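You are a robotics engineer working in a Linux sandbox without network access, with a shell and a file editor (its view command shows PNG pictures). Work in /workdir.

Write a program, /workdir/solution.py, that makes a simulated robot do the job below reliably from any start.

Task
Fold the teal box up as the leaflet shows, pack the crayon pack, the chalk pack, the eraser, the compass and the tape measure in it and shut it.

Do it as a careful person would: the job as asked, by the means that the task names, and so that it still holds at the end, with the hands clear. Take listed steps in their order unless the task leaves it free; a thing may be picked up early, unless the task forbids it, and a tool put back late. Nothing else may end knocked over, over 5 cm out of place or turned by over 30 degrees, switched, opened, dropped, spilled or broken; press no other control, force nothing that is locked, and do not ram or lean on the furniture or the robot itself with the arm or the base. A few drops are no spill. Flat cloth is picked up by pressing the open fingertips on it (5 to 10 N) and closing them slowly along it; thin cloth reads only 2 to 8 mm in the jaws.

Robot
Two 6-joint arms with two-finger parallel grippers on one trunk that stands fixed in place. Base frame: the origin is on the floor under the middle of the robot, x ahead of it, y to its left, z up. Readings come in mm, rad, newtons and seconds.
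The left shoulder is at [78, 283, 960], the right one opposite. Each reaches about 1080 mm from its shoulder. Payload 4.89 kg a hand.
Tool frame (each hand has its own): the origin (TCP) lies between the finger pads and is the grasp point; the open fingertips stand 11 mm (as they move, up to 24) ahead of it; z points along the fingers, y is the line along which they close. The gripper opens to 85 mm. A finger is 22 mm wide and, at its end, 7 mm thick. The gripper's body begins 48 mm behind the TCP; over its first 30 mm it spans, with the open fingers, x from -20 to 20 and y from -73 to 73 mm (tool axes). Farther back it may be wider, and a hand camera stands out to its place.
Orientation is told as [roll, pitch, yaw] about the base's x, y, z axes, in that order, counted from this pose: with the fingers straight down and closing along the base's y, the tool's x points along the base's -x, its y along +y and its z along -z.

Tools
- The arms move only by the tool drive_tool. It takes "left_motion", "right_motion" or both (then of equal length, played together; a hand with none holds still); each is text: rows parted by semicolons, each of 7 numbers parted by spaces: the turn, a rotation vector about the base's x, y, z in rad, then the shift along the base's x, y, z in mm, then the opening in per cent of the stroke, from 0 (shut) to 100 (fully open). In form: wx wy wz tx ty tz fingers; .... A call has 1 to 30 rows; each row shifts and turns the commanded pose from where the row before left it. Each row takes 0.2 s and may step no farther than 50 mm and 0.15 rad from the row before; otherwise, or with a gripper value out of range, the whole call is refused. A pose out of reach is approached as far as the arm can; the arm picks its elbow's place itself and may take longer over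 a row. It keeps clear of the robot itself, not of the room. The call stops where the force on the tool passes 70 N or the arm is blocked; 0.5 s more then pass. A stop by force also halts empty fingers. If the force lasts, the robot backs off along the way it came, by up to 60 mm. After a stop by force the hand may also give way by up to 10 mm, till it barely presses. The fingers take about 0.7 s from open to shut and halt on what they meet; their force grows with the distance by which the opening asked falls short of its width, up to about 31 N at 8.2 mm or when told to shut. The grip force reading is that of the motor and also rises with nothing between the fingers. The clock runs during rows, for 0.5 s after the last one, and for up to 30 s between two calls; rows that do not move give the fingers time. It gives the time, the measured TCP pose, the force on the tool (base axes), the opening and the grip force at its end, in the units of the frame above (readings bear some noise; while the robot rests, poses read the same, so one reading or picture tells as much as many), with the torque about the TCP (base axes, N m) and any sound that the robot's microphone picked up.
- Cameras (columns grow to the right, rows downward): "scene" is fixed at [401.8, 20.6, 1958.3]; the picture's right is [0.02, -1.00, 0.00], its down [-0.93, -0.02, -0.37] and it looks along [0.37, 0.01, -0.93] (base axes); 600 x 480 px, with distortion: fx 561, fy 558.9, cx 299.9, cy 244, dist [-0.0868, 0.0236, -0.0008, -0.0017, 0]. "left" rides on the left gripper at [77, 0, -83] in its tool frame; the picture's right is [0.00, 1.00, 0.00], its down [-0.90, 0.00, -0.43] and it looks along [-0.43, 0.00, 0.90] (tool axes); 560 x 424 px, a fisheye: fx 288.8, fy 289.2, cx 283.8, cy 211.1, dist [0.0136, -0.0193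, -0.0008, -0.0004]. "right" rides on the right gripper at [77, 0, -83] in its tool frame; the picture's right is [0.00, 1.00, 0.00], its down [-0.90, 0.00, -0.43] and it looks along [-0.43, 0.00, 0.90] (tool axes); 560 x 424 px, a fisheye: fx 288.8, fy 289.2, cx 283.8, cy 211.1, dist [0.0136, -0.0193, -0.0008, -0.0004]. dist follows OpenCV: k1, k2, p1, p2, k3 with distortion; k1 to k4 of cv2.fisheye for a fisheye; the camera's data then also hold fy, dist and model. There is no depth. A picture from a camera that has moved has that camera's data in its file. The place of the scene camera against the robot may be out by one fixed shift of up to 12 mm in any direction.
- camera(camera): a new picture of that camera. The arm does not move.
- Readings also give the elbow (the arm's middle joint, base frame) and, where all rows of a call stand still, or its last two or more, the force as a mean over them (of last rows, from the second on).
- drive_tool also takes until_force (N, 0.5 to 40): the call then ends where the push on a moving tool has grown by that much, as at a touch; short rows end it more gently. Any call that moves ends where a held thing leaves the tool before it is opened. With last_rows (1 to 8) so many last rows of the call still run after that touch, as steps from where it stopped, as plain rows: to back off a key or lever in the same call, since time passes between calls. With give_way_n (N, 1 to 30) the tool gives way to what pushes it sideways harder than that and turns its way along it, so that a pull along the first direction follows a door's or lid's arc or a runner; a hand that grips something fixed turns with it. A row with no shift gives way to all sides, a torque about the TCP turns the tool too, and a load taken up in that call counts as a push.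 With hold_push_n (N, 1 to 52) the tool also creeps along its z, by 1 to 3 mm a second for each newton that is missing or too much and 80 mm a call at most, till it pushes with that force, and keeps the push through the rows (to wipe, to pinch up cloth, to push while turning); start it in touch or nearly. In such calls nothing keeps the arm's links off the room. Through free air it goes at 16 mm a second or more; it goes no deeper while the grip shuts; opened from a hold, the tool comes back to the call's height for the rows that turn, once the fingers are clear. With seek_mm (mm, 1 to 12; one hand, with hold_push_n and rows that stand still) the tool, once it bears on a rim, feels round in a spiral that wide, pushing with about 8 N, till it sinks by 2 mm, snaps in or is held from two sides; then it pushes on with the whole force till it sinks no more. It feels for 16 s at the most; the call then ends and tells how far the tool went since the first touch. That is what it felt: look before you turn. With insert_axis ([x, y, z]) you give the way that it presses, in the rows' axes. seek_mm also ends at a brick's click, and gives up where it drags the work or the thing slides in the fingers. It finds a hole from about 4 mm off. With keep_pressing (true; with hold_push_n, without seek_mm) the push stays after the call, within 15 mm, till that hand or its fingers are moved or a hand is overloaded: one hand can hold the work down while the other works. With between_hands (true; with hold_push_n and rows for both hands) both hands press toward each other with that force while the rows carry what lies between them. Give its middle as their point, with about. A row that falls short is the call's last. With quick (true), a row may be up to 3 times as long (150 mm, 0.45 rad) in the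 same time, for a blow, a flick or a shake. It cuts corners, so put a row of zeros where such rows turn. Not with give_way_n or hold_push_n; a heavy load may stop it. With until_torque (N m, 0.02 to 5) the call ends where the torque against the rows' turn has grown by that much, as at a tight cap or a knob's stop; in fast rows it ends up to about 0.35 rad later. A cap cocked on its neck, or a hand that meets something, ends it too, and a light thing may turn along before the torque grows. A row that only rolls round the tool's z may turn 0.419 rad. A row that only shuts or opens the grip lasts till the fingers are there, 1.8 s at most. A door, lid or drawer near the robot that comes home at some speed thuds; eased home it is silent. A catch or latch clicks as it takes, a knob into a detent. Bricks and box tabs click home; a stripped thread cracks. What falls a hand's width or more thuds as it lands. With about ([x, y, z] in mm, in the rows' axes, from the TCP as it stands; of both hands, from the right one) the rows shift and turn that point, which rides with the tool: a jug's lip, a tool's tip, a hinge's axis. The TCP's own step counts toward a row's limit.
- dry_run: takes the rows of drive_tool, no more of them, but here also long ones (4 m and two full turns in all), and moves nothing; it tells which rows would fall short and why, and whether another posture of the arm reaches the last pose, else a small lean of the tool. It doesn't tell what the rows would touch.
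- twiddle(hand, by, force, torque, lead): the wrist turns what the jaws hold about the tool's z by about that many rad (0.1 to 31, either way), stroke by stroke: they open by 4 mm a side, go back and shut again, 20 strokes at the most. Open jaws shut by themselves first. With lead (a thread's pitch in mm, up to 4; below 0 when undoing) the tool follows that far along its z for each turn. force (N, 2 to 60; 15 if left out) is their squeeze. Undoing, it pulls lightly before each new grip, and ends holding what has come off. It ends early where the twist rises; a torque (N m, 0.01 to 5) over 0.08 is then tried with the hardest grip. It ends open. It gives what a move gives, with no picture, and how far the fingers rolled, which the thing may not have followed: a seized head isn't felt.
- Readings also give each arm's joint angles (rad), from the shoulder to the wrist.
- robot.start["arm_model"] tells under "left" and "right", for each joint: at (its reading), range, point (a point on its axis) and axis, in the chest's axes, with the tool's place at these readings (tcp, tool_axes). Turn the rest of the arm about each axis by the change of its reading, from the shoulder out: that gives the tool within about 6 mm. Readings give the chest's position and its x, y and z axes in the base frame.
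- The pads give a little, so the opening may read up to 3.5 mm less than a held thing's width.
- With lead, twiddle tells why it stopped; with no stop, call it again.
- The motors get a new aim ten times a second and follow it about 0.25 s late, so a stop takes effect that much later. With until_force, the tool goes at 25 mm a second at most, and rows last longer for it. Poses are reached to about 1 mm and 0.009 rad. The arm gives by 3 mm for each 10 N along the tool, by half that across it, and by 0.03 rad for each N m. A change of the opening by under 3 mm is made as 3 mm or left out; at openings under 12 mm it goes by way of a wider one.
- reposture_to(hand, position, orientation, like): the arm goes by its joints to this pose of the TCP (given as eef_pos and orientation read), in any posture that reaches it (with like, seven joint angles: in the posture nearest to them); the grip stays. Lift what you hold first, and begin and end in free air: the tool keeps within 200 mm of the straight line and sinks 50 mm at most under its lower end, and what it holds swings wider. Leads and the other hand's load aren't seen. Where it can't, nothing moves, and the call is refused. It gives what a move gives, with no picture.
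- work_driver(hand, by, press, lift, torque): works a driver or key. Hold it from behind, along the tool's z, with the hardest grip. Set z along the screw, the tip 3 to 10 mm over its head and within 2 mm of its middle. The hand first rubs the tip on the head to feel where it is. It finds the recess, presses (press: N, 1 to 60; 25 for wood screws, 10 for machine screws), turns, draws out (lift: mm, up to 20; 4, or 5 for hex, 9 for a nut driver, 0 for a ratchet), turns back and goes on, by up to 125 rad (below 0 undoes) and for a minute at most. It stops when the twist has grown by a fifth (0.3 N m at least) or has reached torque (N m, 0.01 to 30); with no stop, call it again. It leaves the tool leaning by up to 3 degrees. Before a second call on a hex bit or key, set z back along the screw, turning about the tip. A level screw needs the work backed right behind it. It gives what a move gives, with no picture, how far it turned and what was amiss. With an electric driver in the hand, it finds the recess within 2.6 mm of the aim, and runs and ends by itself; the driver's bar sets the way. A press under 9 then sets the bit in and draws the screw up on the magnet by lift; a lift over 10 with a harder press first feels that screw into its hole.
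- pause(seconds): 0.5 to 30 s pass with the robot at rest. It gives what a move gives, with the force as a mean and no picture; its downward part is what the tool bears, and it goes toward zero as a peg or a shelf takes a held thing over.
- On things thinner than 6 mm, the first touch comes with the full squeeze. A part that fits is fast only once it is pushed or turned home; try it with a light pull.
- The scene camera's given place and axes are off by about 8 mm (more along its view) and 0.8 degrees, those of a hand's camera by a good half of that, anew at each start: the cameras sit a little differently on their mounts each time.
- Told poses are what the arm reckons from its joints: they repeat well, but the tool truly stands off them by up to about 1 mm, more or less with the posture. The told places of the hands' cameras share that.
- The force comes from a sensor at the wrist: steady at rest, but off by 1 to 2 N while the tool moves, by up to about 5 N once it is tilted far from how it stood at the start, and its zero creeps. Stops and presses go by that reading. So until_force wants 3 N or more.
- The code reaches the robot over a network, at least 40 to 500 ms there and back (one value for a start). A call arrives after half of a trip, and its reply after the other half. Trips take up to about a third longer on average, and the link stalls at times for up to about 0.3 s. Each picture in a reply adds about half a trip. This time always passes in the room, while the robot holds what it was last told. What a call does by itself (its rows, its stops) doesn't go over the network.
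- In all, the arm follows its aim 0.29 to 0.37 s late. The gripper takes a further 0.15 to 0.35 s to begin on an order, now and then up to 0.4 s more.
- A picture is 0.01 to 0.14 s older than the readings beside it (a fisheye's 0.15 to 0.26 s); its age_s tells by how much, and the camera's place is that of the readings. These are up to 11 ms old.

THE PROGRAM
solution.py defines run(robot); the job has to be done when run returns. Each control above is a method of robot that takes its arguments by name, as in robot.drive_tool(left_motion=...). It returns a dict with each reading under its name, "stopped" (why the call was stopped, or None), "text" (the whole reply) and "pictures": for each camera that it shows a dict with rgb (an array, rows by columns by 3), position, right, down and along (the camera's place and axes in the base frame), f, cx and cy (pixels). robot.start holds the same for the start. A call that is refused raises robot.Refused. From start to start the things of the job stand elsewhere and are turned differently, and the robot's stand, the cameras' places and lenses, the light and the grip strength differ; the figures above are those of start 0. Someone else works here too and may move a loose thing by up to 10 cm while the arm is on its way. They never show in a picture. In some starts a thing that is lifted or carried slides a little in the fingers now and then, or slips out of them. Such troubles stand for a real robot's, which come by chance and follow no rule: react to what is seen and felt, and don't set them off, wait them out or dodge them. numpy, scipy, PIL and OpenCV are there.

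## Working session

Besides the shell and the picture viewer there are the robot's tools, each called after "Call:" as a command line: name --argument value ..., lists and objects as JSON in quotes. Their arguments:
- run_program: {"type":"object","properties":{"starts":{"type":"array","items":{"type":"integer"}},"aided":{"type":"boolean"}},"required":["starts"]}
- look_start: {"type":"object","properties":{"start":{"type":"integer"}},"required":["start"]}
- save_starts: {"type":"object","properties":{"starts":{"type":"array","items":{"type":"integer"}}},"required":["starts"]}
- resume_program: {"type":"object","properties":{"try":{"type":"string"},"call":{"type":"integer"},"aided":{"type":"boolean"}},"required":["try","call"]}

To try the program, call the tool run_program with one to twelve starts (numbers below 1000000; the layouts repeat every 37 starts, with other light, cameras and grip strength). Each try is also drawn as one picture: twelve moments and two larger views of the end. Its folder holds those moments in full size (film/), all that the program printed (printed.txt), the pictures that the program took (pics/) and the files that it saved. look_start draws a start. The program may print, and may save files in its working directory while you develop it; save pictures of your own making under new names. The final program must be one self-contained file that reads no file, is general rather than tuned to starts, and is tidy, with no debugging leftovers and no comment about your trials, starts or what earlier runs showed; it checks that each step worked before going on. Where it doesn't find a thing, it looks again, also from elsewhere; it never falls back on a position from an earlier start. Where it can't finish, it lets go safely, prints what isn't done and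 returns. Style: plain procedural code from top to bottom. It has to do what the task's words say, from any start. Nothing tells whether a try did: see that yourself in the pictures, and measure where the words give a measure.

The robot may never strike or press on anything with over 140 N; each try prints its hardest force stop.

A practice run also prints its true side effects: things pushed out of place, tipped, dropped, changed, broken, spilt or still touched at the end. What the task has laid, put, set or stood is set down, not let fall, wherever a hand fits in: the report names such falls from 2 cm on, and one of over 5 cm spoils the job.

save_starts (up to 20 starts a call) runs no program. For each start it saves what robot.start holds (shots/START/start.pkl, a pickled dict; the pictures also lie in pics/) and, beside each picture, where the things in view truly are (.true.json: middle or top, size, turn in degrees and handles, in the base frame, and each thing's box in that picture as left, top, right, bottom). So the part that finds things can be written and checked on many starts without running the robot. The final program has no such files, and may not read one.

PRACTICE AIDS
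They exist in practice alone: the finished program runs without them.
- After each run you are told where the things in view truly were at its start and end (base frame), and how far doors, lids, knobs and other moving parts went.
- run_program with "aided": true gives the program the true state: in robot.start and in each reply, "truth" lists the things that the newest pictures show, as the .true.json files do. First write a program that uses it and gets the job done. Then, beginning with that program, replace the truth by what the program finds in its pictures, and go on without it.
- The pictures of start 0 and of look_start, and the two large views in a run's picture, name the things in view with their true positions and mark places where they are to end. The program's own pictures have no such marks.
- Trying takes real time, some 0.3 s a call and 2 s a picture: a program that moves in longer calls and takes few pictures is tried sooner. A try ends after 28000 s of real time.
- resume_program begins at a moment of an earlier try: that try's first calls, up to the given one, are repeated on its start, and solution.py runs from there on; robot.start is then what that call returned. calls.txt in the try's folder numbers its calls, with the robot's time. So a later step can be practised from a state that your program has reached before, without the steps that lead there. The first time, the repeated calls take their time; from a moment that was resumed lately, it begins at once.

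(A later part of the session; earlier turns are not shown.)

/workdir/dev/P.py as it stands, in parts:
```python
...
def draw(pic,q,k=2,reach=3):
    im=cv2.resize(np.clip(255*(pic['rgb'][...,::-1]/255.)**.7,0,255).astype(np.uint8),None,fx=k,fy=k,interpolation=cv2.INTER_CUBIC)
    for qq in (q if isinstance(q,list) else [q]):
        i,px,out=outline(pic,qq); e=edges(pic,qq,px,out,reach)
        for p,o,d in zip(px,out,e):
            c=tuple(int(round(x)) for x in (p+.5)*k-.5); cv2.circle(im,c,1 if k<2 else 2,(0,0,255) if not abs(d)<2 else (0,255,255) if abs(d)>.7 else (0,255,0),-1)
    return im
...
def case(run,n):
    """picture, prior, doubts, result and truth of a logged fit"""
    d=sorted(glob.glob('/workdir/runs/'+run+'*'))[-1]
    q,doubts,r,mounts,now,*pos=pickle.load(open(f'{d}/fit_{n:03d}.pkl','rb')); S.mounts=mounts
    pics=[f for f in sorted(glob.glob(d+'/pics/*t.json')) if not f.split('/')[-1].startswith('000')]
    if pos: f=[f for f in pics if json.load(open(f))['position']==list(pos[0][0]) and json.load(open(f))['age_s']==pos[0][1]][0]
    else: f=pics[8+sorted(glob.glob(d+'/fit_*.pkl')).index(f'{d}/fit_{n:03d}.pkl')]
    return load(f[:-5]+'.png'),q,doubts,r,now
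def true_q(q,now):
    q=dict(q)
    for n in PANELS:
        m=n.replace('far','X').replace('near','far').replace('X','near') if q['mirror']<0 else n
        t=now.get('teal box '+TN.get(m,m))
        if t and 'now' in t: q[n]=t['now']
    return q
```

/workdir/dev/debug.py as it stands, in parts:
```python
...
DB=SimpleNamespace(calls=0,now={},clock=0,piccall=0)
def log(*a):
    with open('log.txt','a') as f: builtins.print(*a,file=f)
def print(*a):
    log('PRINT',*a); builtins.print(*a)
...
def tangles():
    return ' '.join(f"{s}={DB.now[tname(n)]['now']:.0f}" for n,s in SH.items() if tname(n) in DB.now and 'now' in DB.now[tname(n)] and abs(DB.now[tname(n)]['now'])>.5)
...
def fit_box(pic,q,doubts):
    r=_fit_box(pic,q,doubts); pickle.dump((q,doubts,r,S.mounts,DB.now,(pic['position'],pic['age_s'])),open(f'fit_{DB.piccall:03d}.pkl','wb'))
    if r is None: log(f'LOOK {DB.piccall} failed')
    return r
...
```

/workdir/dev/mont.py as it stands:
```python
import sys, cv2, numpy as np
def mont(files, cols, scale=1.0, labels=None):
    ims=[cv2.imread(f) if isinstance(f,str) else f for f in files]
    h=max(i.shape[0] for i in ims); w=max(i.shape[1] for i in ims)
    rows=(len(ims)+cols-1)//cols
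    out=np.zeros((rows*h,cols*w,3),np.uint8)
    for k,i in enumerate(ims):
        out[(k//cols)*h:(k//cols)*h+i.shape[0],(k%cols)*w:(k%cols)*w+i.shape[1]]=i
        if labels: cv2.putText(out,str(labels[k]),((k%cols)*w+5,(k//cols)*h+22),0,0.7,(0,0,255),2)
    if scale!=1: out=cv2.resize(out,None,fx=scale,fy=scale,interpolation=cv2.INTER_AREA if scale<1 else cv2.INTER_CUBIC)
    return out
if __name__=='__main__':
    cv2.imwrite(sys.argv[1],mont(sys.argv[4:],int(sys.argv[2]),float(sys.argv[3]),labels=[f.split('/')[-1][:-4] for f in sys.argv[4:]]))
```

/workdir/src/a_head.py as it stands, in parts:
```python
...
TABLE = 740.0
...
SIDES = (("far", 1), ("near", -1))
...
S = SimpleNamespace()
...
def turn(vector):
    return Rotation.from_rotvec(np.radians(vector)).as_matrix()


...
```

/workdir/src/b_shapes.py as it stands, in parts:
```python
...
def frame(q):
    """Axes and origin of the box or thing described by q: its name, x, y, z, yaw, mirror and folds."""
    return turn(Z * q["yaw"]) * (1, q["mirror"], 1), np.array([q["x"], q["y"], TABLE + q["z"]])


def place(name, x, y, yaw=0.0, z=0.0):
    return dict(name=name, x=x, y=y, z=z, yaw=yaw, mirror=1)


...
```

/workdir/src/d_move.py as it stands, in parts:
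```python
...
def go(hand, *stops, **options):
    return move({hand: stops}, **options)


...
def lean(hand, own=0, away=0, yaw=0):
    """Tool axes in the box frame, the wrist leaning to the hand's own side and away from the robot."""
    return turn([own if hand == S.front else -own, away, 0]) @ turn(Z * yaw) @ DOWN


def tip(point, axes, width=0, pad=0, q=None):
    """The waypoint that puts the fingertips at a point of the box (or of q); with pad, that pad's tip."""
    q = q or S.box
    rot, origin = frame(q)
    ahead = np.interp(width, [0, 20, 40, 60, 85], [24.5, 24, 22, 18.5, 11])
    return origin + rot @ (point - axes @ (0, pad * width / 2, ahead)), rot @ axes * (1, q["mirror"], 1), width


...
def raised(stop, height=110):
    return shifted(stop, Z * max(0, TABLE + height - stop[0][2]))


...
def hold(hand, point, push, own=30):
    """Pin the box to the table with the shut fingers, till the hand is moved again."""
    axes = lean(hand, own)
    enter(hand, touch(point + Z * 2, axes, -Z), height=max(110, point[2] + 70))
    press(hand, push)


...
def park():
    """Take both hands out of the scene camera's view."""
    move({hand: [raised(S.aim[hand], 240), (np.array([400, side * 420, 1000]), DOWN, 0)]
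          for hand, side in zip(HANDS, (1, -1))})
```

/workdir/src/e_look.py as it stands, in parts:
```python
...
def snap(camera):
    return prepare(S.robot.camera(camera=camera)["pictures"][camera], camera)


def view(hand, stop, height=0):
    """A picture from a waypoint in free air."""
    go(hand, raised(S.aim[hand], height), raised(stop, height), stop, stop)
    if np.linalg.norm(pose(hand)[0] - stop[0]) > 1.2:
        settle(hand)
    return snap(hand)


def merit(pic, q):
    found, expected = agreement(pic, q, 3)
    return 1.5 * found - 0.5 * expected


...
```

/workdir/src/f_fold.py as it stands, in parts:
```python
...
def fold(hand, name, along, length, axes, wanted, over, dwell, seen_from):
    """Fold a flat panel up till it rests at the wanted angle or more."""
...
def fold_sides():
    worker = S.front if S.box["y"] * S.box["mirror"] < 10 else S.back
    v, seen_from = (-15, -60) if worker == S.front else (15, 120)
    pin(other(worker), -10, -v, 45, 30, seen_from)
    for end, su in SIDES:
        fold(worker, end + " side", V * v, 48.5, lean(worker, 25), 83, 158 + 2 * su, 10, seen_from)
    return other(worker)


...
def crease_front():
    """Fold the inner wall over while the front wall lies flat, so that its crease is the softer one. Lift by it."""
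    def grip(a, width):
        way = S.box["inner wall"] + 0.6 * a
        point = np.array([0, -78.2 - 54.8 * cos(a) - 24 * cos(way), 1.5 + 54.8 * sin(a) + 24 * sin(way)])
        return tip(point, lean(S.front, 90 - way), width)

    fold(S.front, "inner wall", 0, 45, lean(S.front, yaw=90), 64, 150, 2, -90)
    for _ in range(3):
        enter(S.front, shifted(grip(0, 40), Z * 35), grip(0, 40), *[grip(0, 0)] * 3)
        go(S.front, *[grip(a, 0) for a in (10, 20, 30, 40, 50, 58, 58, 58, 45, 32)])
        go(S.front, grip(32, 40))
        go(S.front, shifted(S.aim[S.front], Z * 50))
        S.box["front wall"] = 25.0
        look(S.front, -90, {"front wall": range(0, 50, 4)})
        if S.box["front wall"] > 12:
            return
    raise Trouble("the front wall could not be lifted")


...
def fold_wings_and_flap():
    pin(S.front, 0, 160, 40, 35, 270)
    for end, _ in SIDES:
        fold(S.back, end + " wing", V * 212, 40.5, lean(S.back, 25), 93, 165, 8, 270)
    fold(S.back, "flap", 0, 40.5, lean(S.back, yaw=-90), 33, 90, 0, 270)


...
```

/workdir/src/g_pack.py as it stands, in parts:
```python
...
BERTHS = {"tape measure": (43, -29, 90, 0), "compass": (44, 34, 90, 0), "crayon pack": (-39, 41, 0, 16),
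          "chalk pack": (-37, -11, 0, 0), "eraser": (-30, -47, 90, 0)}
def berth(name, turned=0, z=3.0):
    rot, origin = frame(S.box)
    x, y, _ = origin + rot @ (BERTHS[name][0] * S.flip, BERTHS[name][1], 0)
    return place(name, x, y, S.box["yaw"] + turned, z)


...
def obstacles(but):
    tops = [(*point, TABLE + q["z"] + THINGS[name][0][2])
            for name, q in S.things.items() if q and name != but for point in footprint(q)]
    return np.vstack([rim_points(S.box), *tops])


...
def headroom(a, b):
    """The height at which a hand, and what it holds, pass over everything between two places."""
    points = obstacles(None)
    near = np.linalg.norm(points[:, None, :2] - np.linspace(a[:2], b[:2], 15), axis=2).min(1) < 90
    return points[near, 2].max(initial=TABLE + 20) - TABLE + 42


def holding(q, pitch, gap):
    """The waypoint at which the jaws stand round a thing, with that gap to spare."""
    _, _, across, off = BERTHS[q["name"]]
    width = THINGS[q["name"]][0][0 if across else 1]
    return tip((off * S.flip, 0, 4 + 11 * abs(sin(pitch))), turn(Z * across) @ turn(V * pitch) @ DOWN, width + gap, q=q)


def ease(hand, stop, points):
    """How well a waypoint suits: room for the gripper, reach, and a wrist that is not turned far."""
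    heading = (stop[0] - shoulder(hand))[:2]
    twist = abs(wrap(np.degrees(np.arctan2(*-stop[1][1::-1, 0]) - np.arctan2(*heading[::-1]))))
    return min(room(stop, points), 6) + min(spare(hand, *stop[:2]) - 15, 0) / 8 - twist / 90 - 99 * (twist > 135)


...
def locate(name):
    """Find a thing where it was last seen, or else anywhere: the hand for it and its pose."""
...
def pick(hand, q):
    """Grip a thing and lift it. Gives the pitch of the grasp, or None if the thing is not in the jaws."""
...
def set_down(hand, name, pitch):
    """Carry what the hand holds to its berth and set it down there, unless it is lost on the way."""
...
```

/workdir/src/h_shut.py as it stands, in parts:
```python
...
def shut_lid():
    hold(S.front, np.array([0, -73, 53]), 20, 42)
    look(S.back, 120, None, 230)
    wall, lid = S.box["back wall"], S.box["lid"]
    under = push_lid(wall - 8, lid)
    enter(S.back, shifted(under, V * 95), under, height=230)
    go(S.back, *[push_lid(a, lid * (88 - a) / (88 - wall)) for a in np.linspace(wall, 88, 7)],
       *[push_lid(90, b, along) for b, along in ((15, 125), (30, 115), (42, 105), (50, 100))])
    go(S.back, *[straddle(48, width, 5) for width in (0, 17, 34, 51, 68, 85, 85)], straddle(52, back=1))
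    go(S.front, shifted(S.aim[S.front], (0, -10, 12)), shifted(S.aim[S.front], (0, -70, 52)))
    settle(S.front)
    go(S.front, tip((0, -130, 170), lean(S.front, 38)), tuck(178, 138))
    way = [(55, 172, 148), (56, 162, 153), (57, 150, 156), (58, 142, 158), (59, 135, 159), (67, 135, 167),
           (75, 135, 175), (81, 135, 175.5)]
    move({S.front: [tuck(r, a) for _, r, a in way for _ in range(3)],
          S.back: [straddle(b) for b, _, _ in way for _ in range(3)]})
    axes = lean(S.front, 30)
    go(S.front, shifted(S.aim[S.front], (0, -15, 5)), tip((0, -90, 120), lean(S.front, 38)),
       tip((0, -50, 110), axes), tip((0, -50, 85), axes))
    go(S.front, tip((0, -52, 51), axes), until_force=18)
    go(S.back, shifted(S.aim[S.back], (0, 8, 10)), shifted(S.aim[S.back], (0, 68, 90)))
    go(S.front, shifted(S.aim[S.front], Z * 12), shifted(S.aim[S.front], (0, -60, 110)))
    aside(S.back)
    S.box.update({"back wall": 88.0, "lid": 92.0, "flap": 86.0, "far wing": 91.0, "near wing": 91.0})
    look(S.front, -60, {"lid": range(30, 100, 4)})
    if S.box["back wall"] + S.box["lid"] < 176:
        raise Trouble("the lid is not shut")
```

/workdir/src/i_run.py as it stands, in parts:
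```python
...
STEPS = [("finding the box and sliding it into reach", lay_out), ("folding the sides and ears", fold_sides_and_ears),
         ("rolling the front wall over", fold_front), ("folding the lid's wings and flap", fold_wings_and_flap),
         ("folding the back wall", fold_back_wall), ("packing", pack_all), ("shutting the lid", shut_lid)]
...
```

```bash
cd /workdir; cat > /tmp/a.py <<'E'
exec(open('/workdir/dev/P.py').read())
ims=[]
for run,n in (('060_start5',108),('060_start2',107)):
    pic,q,doubts,r,now=case(run,n)
    t=true_q(r,now)
    print({k:round(v,1) for k,v in q.items() if isinstance(v,float) and v}); print({k:round(v,1) for k,v in r.items() if isinstance(v,float) and v}); print({k:round(v,1) for k,v in t.items() if isinstance(v,float) and v})
    print([(a,merit(pic,{**r,'front wall':float(a)})) for a in range(0,50,4)], merit(pic,r),merit(pic,t))
    ims+= [draw(pic,r,2)[100:700,300:1000],draw(pic,t,2)[100:700,300:1000]]
cv2.imwrite('/workdir/v/a.png',mont(ims,2,1))
E
python3 /tmp/a.py
```

```text
{'x': np.float64(766.1), 'y': np.float64(-31.9), 'yaw': np.float64(0.1), 'front wall': 25.0, 'inner wall': np.float64(77.7), 'far side': np.float64(88.0), 'far front ear': np.float64(86.9), 'far back ear': np.float64(82.1), 'near side': np.float64(87.6), 'near front ear': np.float64(86.7), 'near back ear': np.float64(83.1)}
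{'x': np.float64(765.7), 'y': np.float64(-32.6), 'yaw': np.float64(-0.1), 'front wall': np.float64(14.9), 'inner wall': np.float64(77.4), 'far side': np.float64(86.9), 'far front ear': np.float64(87.2), 'far back ear': np.float64(82.1), 'near side': np.float64(88.8), 'near front ear': np.float64(85.7), 'near back ear': np.float64(82.7)}
{'x': np.float64(765.7), 'y': np.float64(-32.6), 'yaw': np.float64(-0.1), 'front wall': 22.6, 'inner wall': np.float64(77.4), 'back wall': 0.3, 'lid': -0.3, 'far side': 87.5, 'far front ear': 85.2, 'far back ear': 84.5, 'near side': 87.8, 'near front ear': 86.5, 'near back ear': 85.6}
[(0, 143.5), (4, 145.0), (8, 147.0), (12, 173.5), (16, 205.0), (20, 166.0), (24, 141.0), (28, 144.0), (32, 144.0), (36, 141.0), (40, 136.0), (44, 137.0), (48, 139.0)] 207.0 162.5
{'x': np.float64(755.8), 'y': np.float64(-77.0), 'yaw': np.float64(0.1), 'front wall': 25.0, 'inner wall': np.float64(80.5), 'far side': np.float64(90.4), 'far front ear': np.float64(86.4), 'far back ear': np.float64(85.5), 'near side': np.float64(89.7), 'near front ear': np.float64(87.6), 'near back ear': np.float64(81.9)}
{'x': np.float64(755.5), 'y': np.float64(-77.5), 'yaw': np.float64(-0.0), 'front wall': np.float64(14.3), 'inner wall': np.float64(80.6), 'far side': np.float64(89.1), 'far front ear': np.float64(89.0), 'far back ear': np.float64(85.7), 'near side': np.float64(90.0), 'near front ear': np.float64(86.4), 'near back ear': np.float64(81.6)}
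{'x': np.float64(755.5), 'y': np.float64(-77.5), 'yaw': np.float64(-0.0), 'front wall': 23.1, 'inner wall': np.float64(80.6), 'back wall': 0.2, 'lid': -0.2, 'far side': 89.4, 'far front ear': 86.5, 'far back ear': 84.9, 'near side': 88.6, 'near front ear': 87.5, 'near back ear': 85.5}
[(0, 143.5), (4, 144.0), (8, 146.5), (12, 207.0), (16, 189.5), (20, 168.0), (24, 141.0), (28, 143.0), (32, 144.0), (36, 140.0), (40, 137.5), (44, 139.5), (48, 145.5)] 205.5 138.5
```

View /workdir/v/a.png

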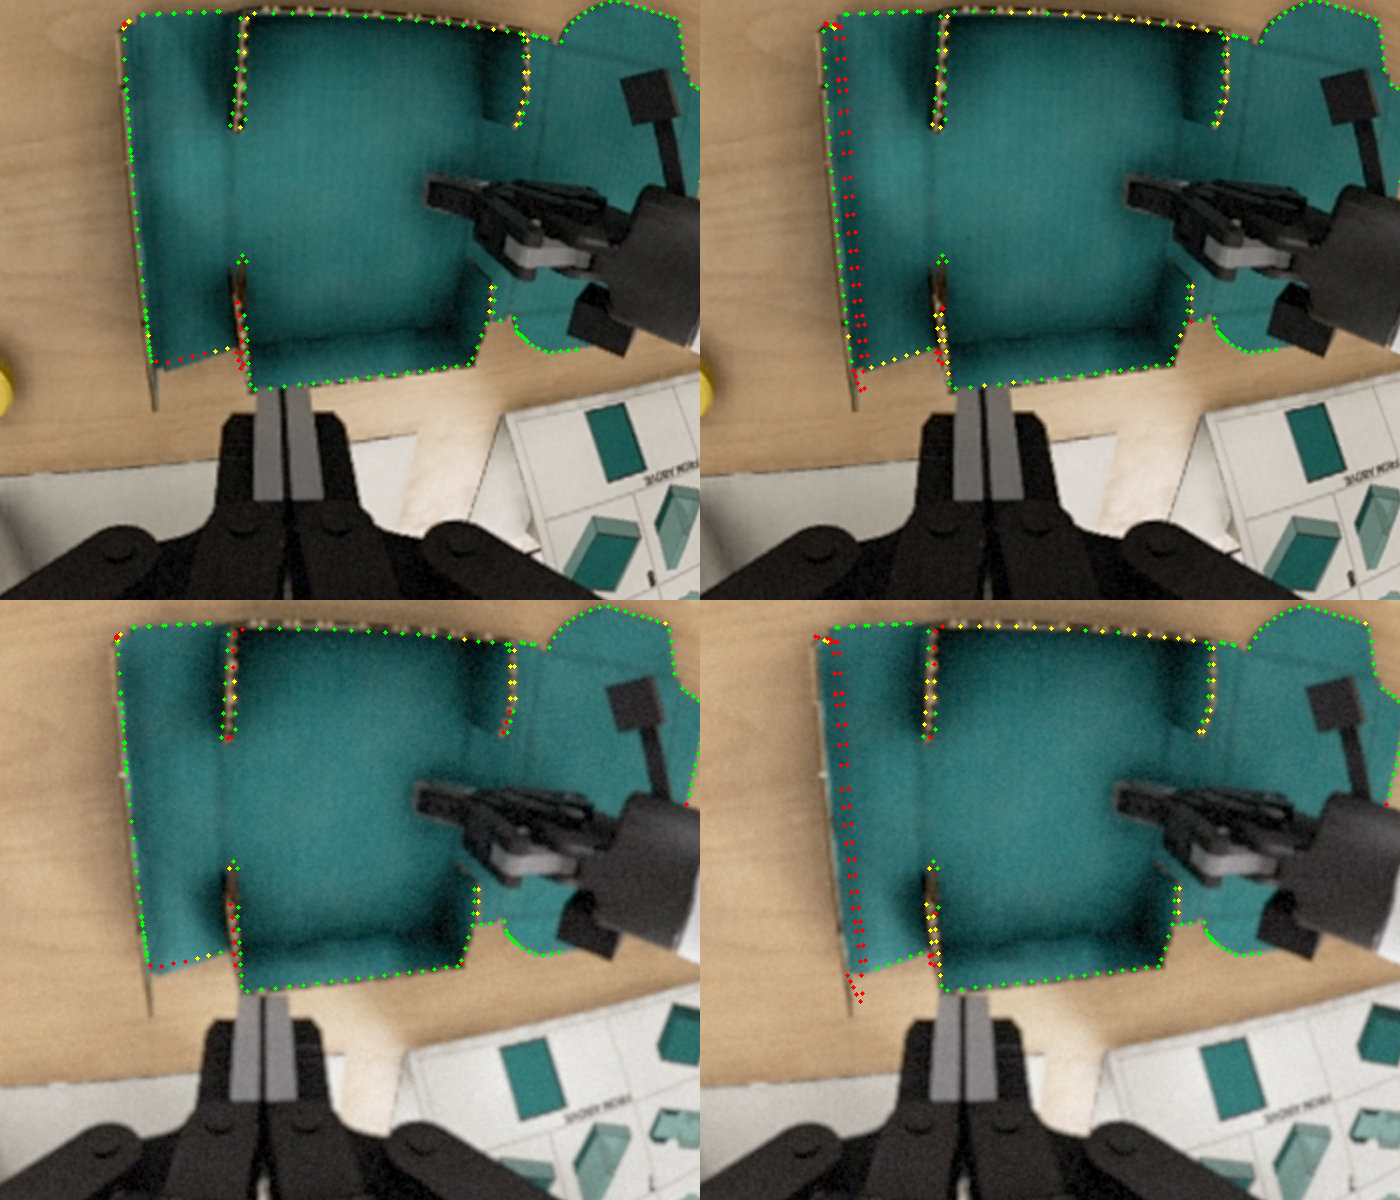

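```bash
cd /workdir; cat > /tmp/a.py <<'E'
exec(open('/workdir/dev/P.py').read())
ims=[]
for run,ns in (('060_start5',(218,255,271,286,302,308)),):
  for n in ns:
    pic,q,doubts,r,now=case(run,n)
    ims+= [np.clip(255*(pic['rgb'][...,::-1]/255.)**.75,0,255).astype(np.uint8)]
print([v for k,v in now.items() if 'teal' not in k][:2])
cv2.imwrite('/workdir/v/a.png',mont(ims,3,1))
E
python3 /tmp/a.py
```

```text
[{'name': 'crayon pack', 'centre': [733.0, 14.0, 752.0], 'size': [90.0, 46.0, 18.0], 'yaw': -179.0, 'tilt': 0, 'foot_top_z': [743.0, 761.0]}, {'name': 'chalk pack', 'centre': [735.0, -44.0, 753.0], 'size': [84.0, 36.0, 20.0], 'yaw': 180.0, 'tilt': 0, 'foot_top_z': [743.0, 763.0]}]
```

View /workdir/v/a.png

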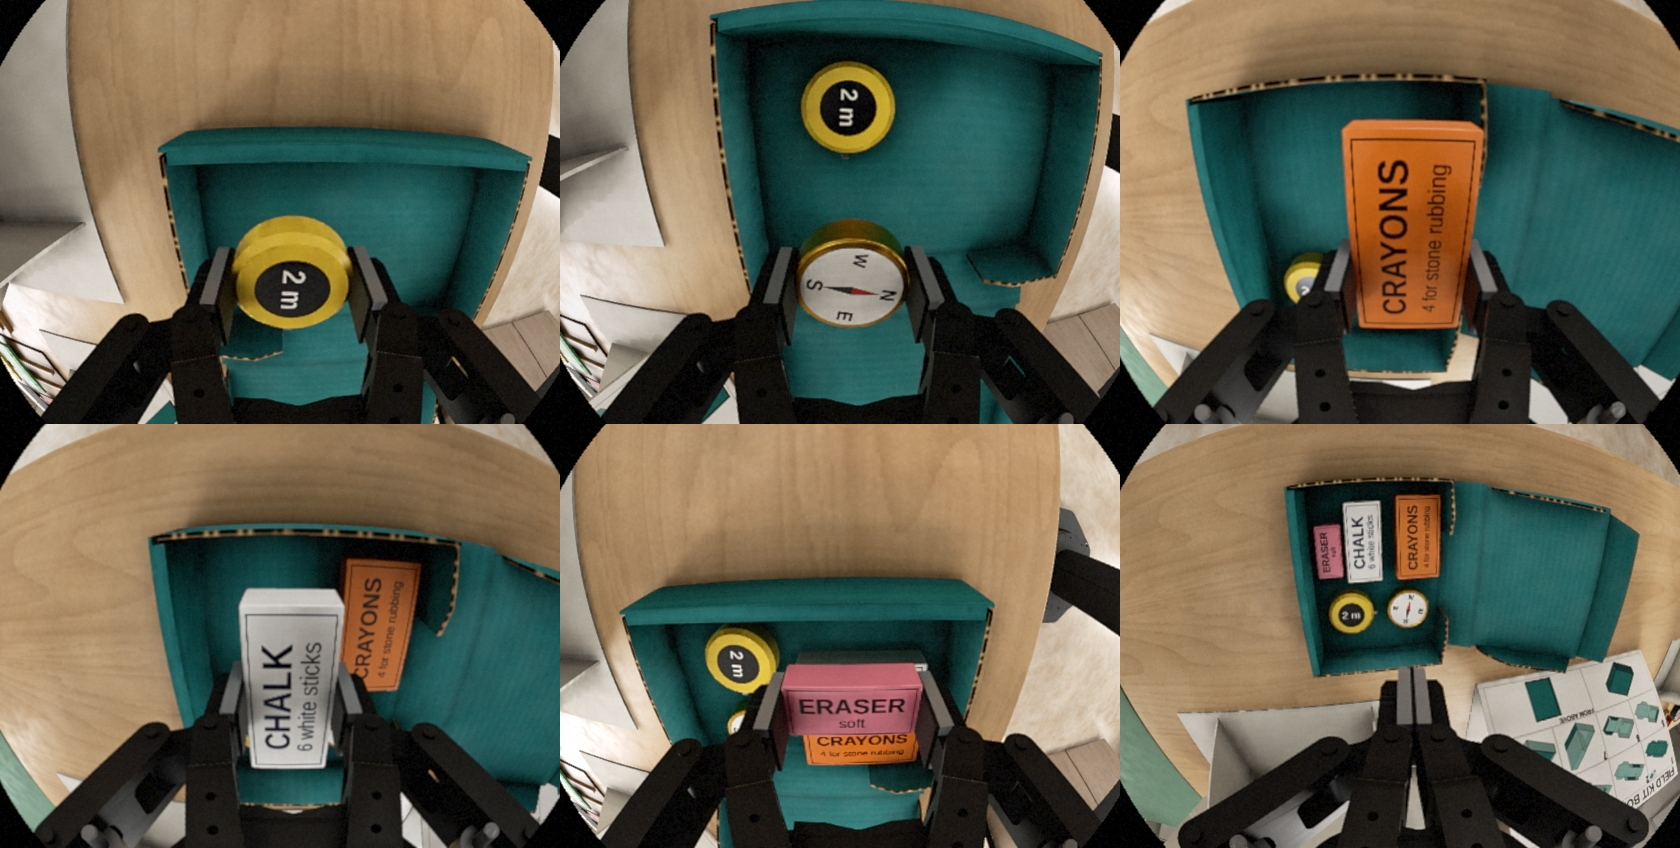

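```bash
cd /workdir; python3 - <<'E'
import re
def sub(f,a,b):
    s=open(f).read(); assert s.count(a)==1,(f,a); open(f,'w').write(s.replace(a,b))
sub('src/f_fold.py','if S.box["front wall"] > 12:','if S.box["front wall"] > 8:')
sub('src/f_fold.py','''    for end, _ in SIDES:
        fold(S.back, end + " wing", V * 212, 40.5, lean(S.back, 25), 93, 165, 8, 270)''','''    for end, su in SIDES:
        fold(S.back, end + " wing", V * 212, 40.5, lean(S.back, 25), 92.5, 166.5 + 1.5 * su, 8, 270)''')
sub('src/h_shut.py','hold(S.front, np.array([0, -73, 53]), 20, 42)','hold(S.front, np.array([0, -70, 53]), 20, 42)')
E
cat > dev/extra.py <<'E'
def drop_test():
    S.flip = -1 if S.box["y"] > 0 else 1
    rng=np.random.default_rng(int(abs(S.start0)*1000))
    for name in BERTHS:
        try:
            hand,q=locate(name); pitch=pick(hand,q)
            if pitch is None: continue
            if name in ('tape measure','compass') and rng.random()<.3:
                set_down(hand,name,pitch); continue
            points=obstacles(name)
            turned = max((0, 180), key=lambda turned: ease(hand, holding(berth(name, turned), pitch, 6), points))
            stop=holding(berth(name,turned),pitch,0); width=stop[2]; height=headroom(S.aim[hand][0],stop[0])
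            a=raised(S.aim[hand],height); b=raised((*stop[:2],0),height)
            rot,o=frame(S.box); va,vb=((a[0]-o)@rot)[1],((b[0]-o)@rot)[1]
            vd=rng.uniform(vb+10,300) if va>vb else rng.uniform(-115,vb-5)
            t=(vd-va)/(vb-va); mid=a[0]+t*(b[0]-a[0]); w=Rotation.from_matrix(b[1]@a[1].T).as_rotvec()
            at=lambda t,wd:(a[0]+t*(b[0]-a[0]),turn(np.degrees(w)*t)@a[1],wd)
            moving=rng.random()<.6; lead=45/abs(vb-va)
            if moving: go(hand,a,at(max(0,t-lead),0),at(min(1,t+lead),width+12),step=30)
            else: go(hand,a,at(t,0),step=30); go(hand,*[at(t,width+8)]*3)
            go(hand,*[(*S.aim[hand][:2],width+12)]*2); go(hand,raised(S.aim[hand],215))
            u,v,_=(mid-o)@rot; v=np.clip(v,-80,150); n=[]
            for du,dv,z,ax in ((-15,0,215,lean(hand,10,-5)),(-10,50,190,lean(hand,0,-5,-80)),(-10,-50,190,lean(hand,0,-5,80))):
                pic=view(hand,tip((du,v+dv,z),ax,85)); n.append(DB.piccall)
                if len(n)==1:
                    S.box=fit_box(pic,S.box,{'back wall':range(0,40,3)} if va>vb else {}) or S.box
                pickle.dump((S.box,name,dict(S.things),S.mounts,DB.now,(pic['position'],pic['age_s'])),open(f'fit_{DB.piccall:03d}d.pkl','wb'))
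            t=DB.now.get(name)
            log('DROP',name,n,f'vd {vd:.0f} h {height:.0f} moving {moving}',t and ((np.array(t['centre'])-o)@rot,t['yaw'],t['tilt'],t['foot_top_z']),tangles()[-16:])
            if t: S.things[name]=place(name,*t['centre'][:2],t['yaw'],t['foot_top_z'][1]-TABLE-18)
            go(hand,tip((-15,v,215),lean(hand,10,-5)))
        except Trouble as why: log('TROUBLE',why)
    park(); snap('scene')
_begin=begin
def begin(robot):
    _begin(robot); S.start0=S.reply['left_eef_pos'][0]+S.reply['right_eef_pos'][0]
STEPS[5]=('drop test',drop_test)
E
dev/b 5
```

```text
(no output)
```

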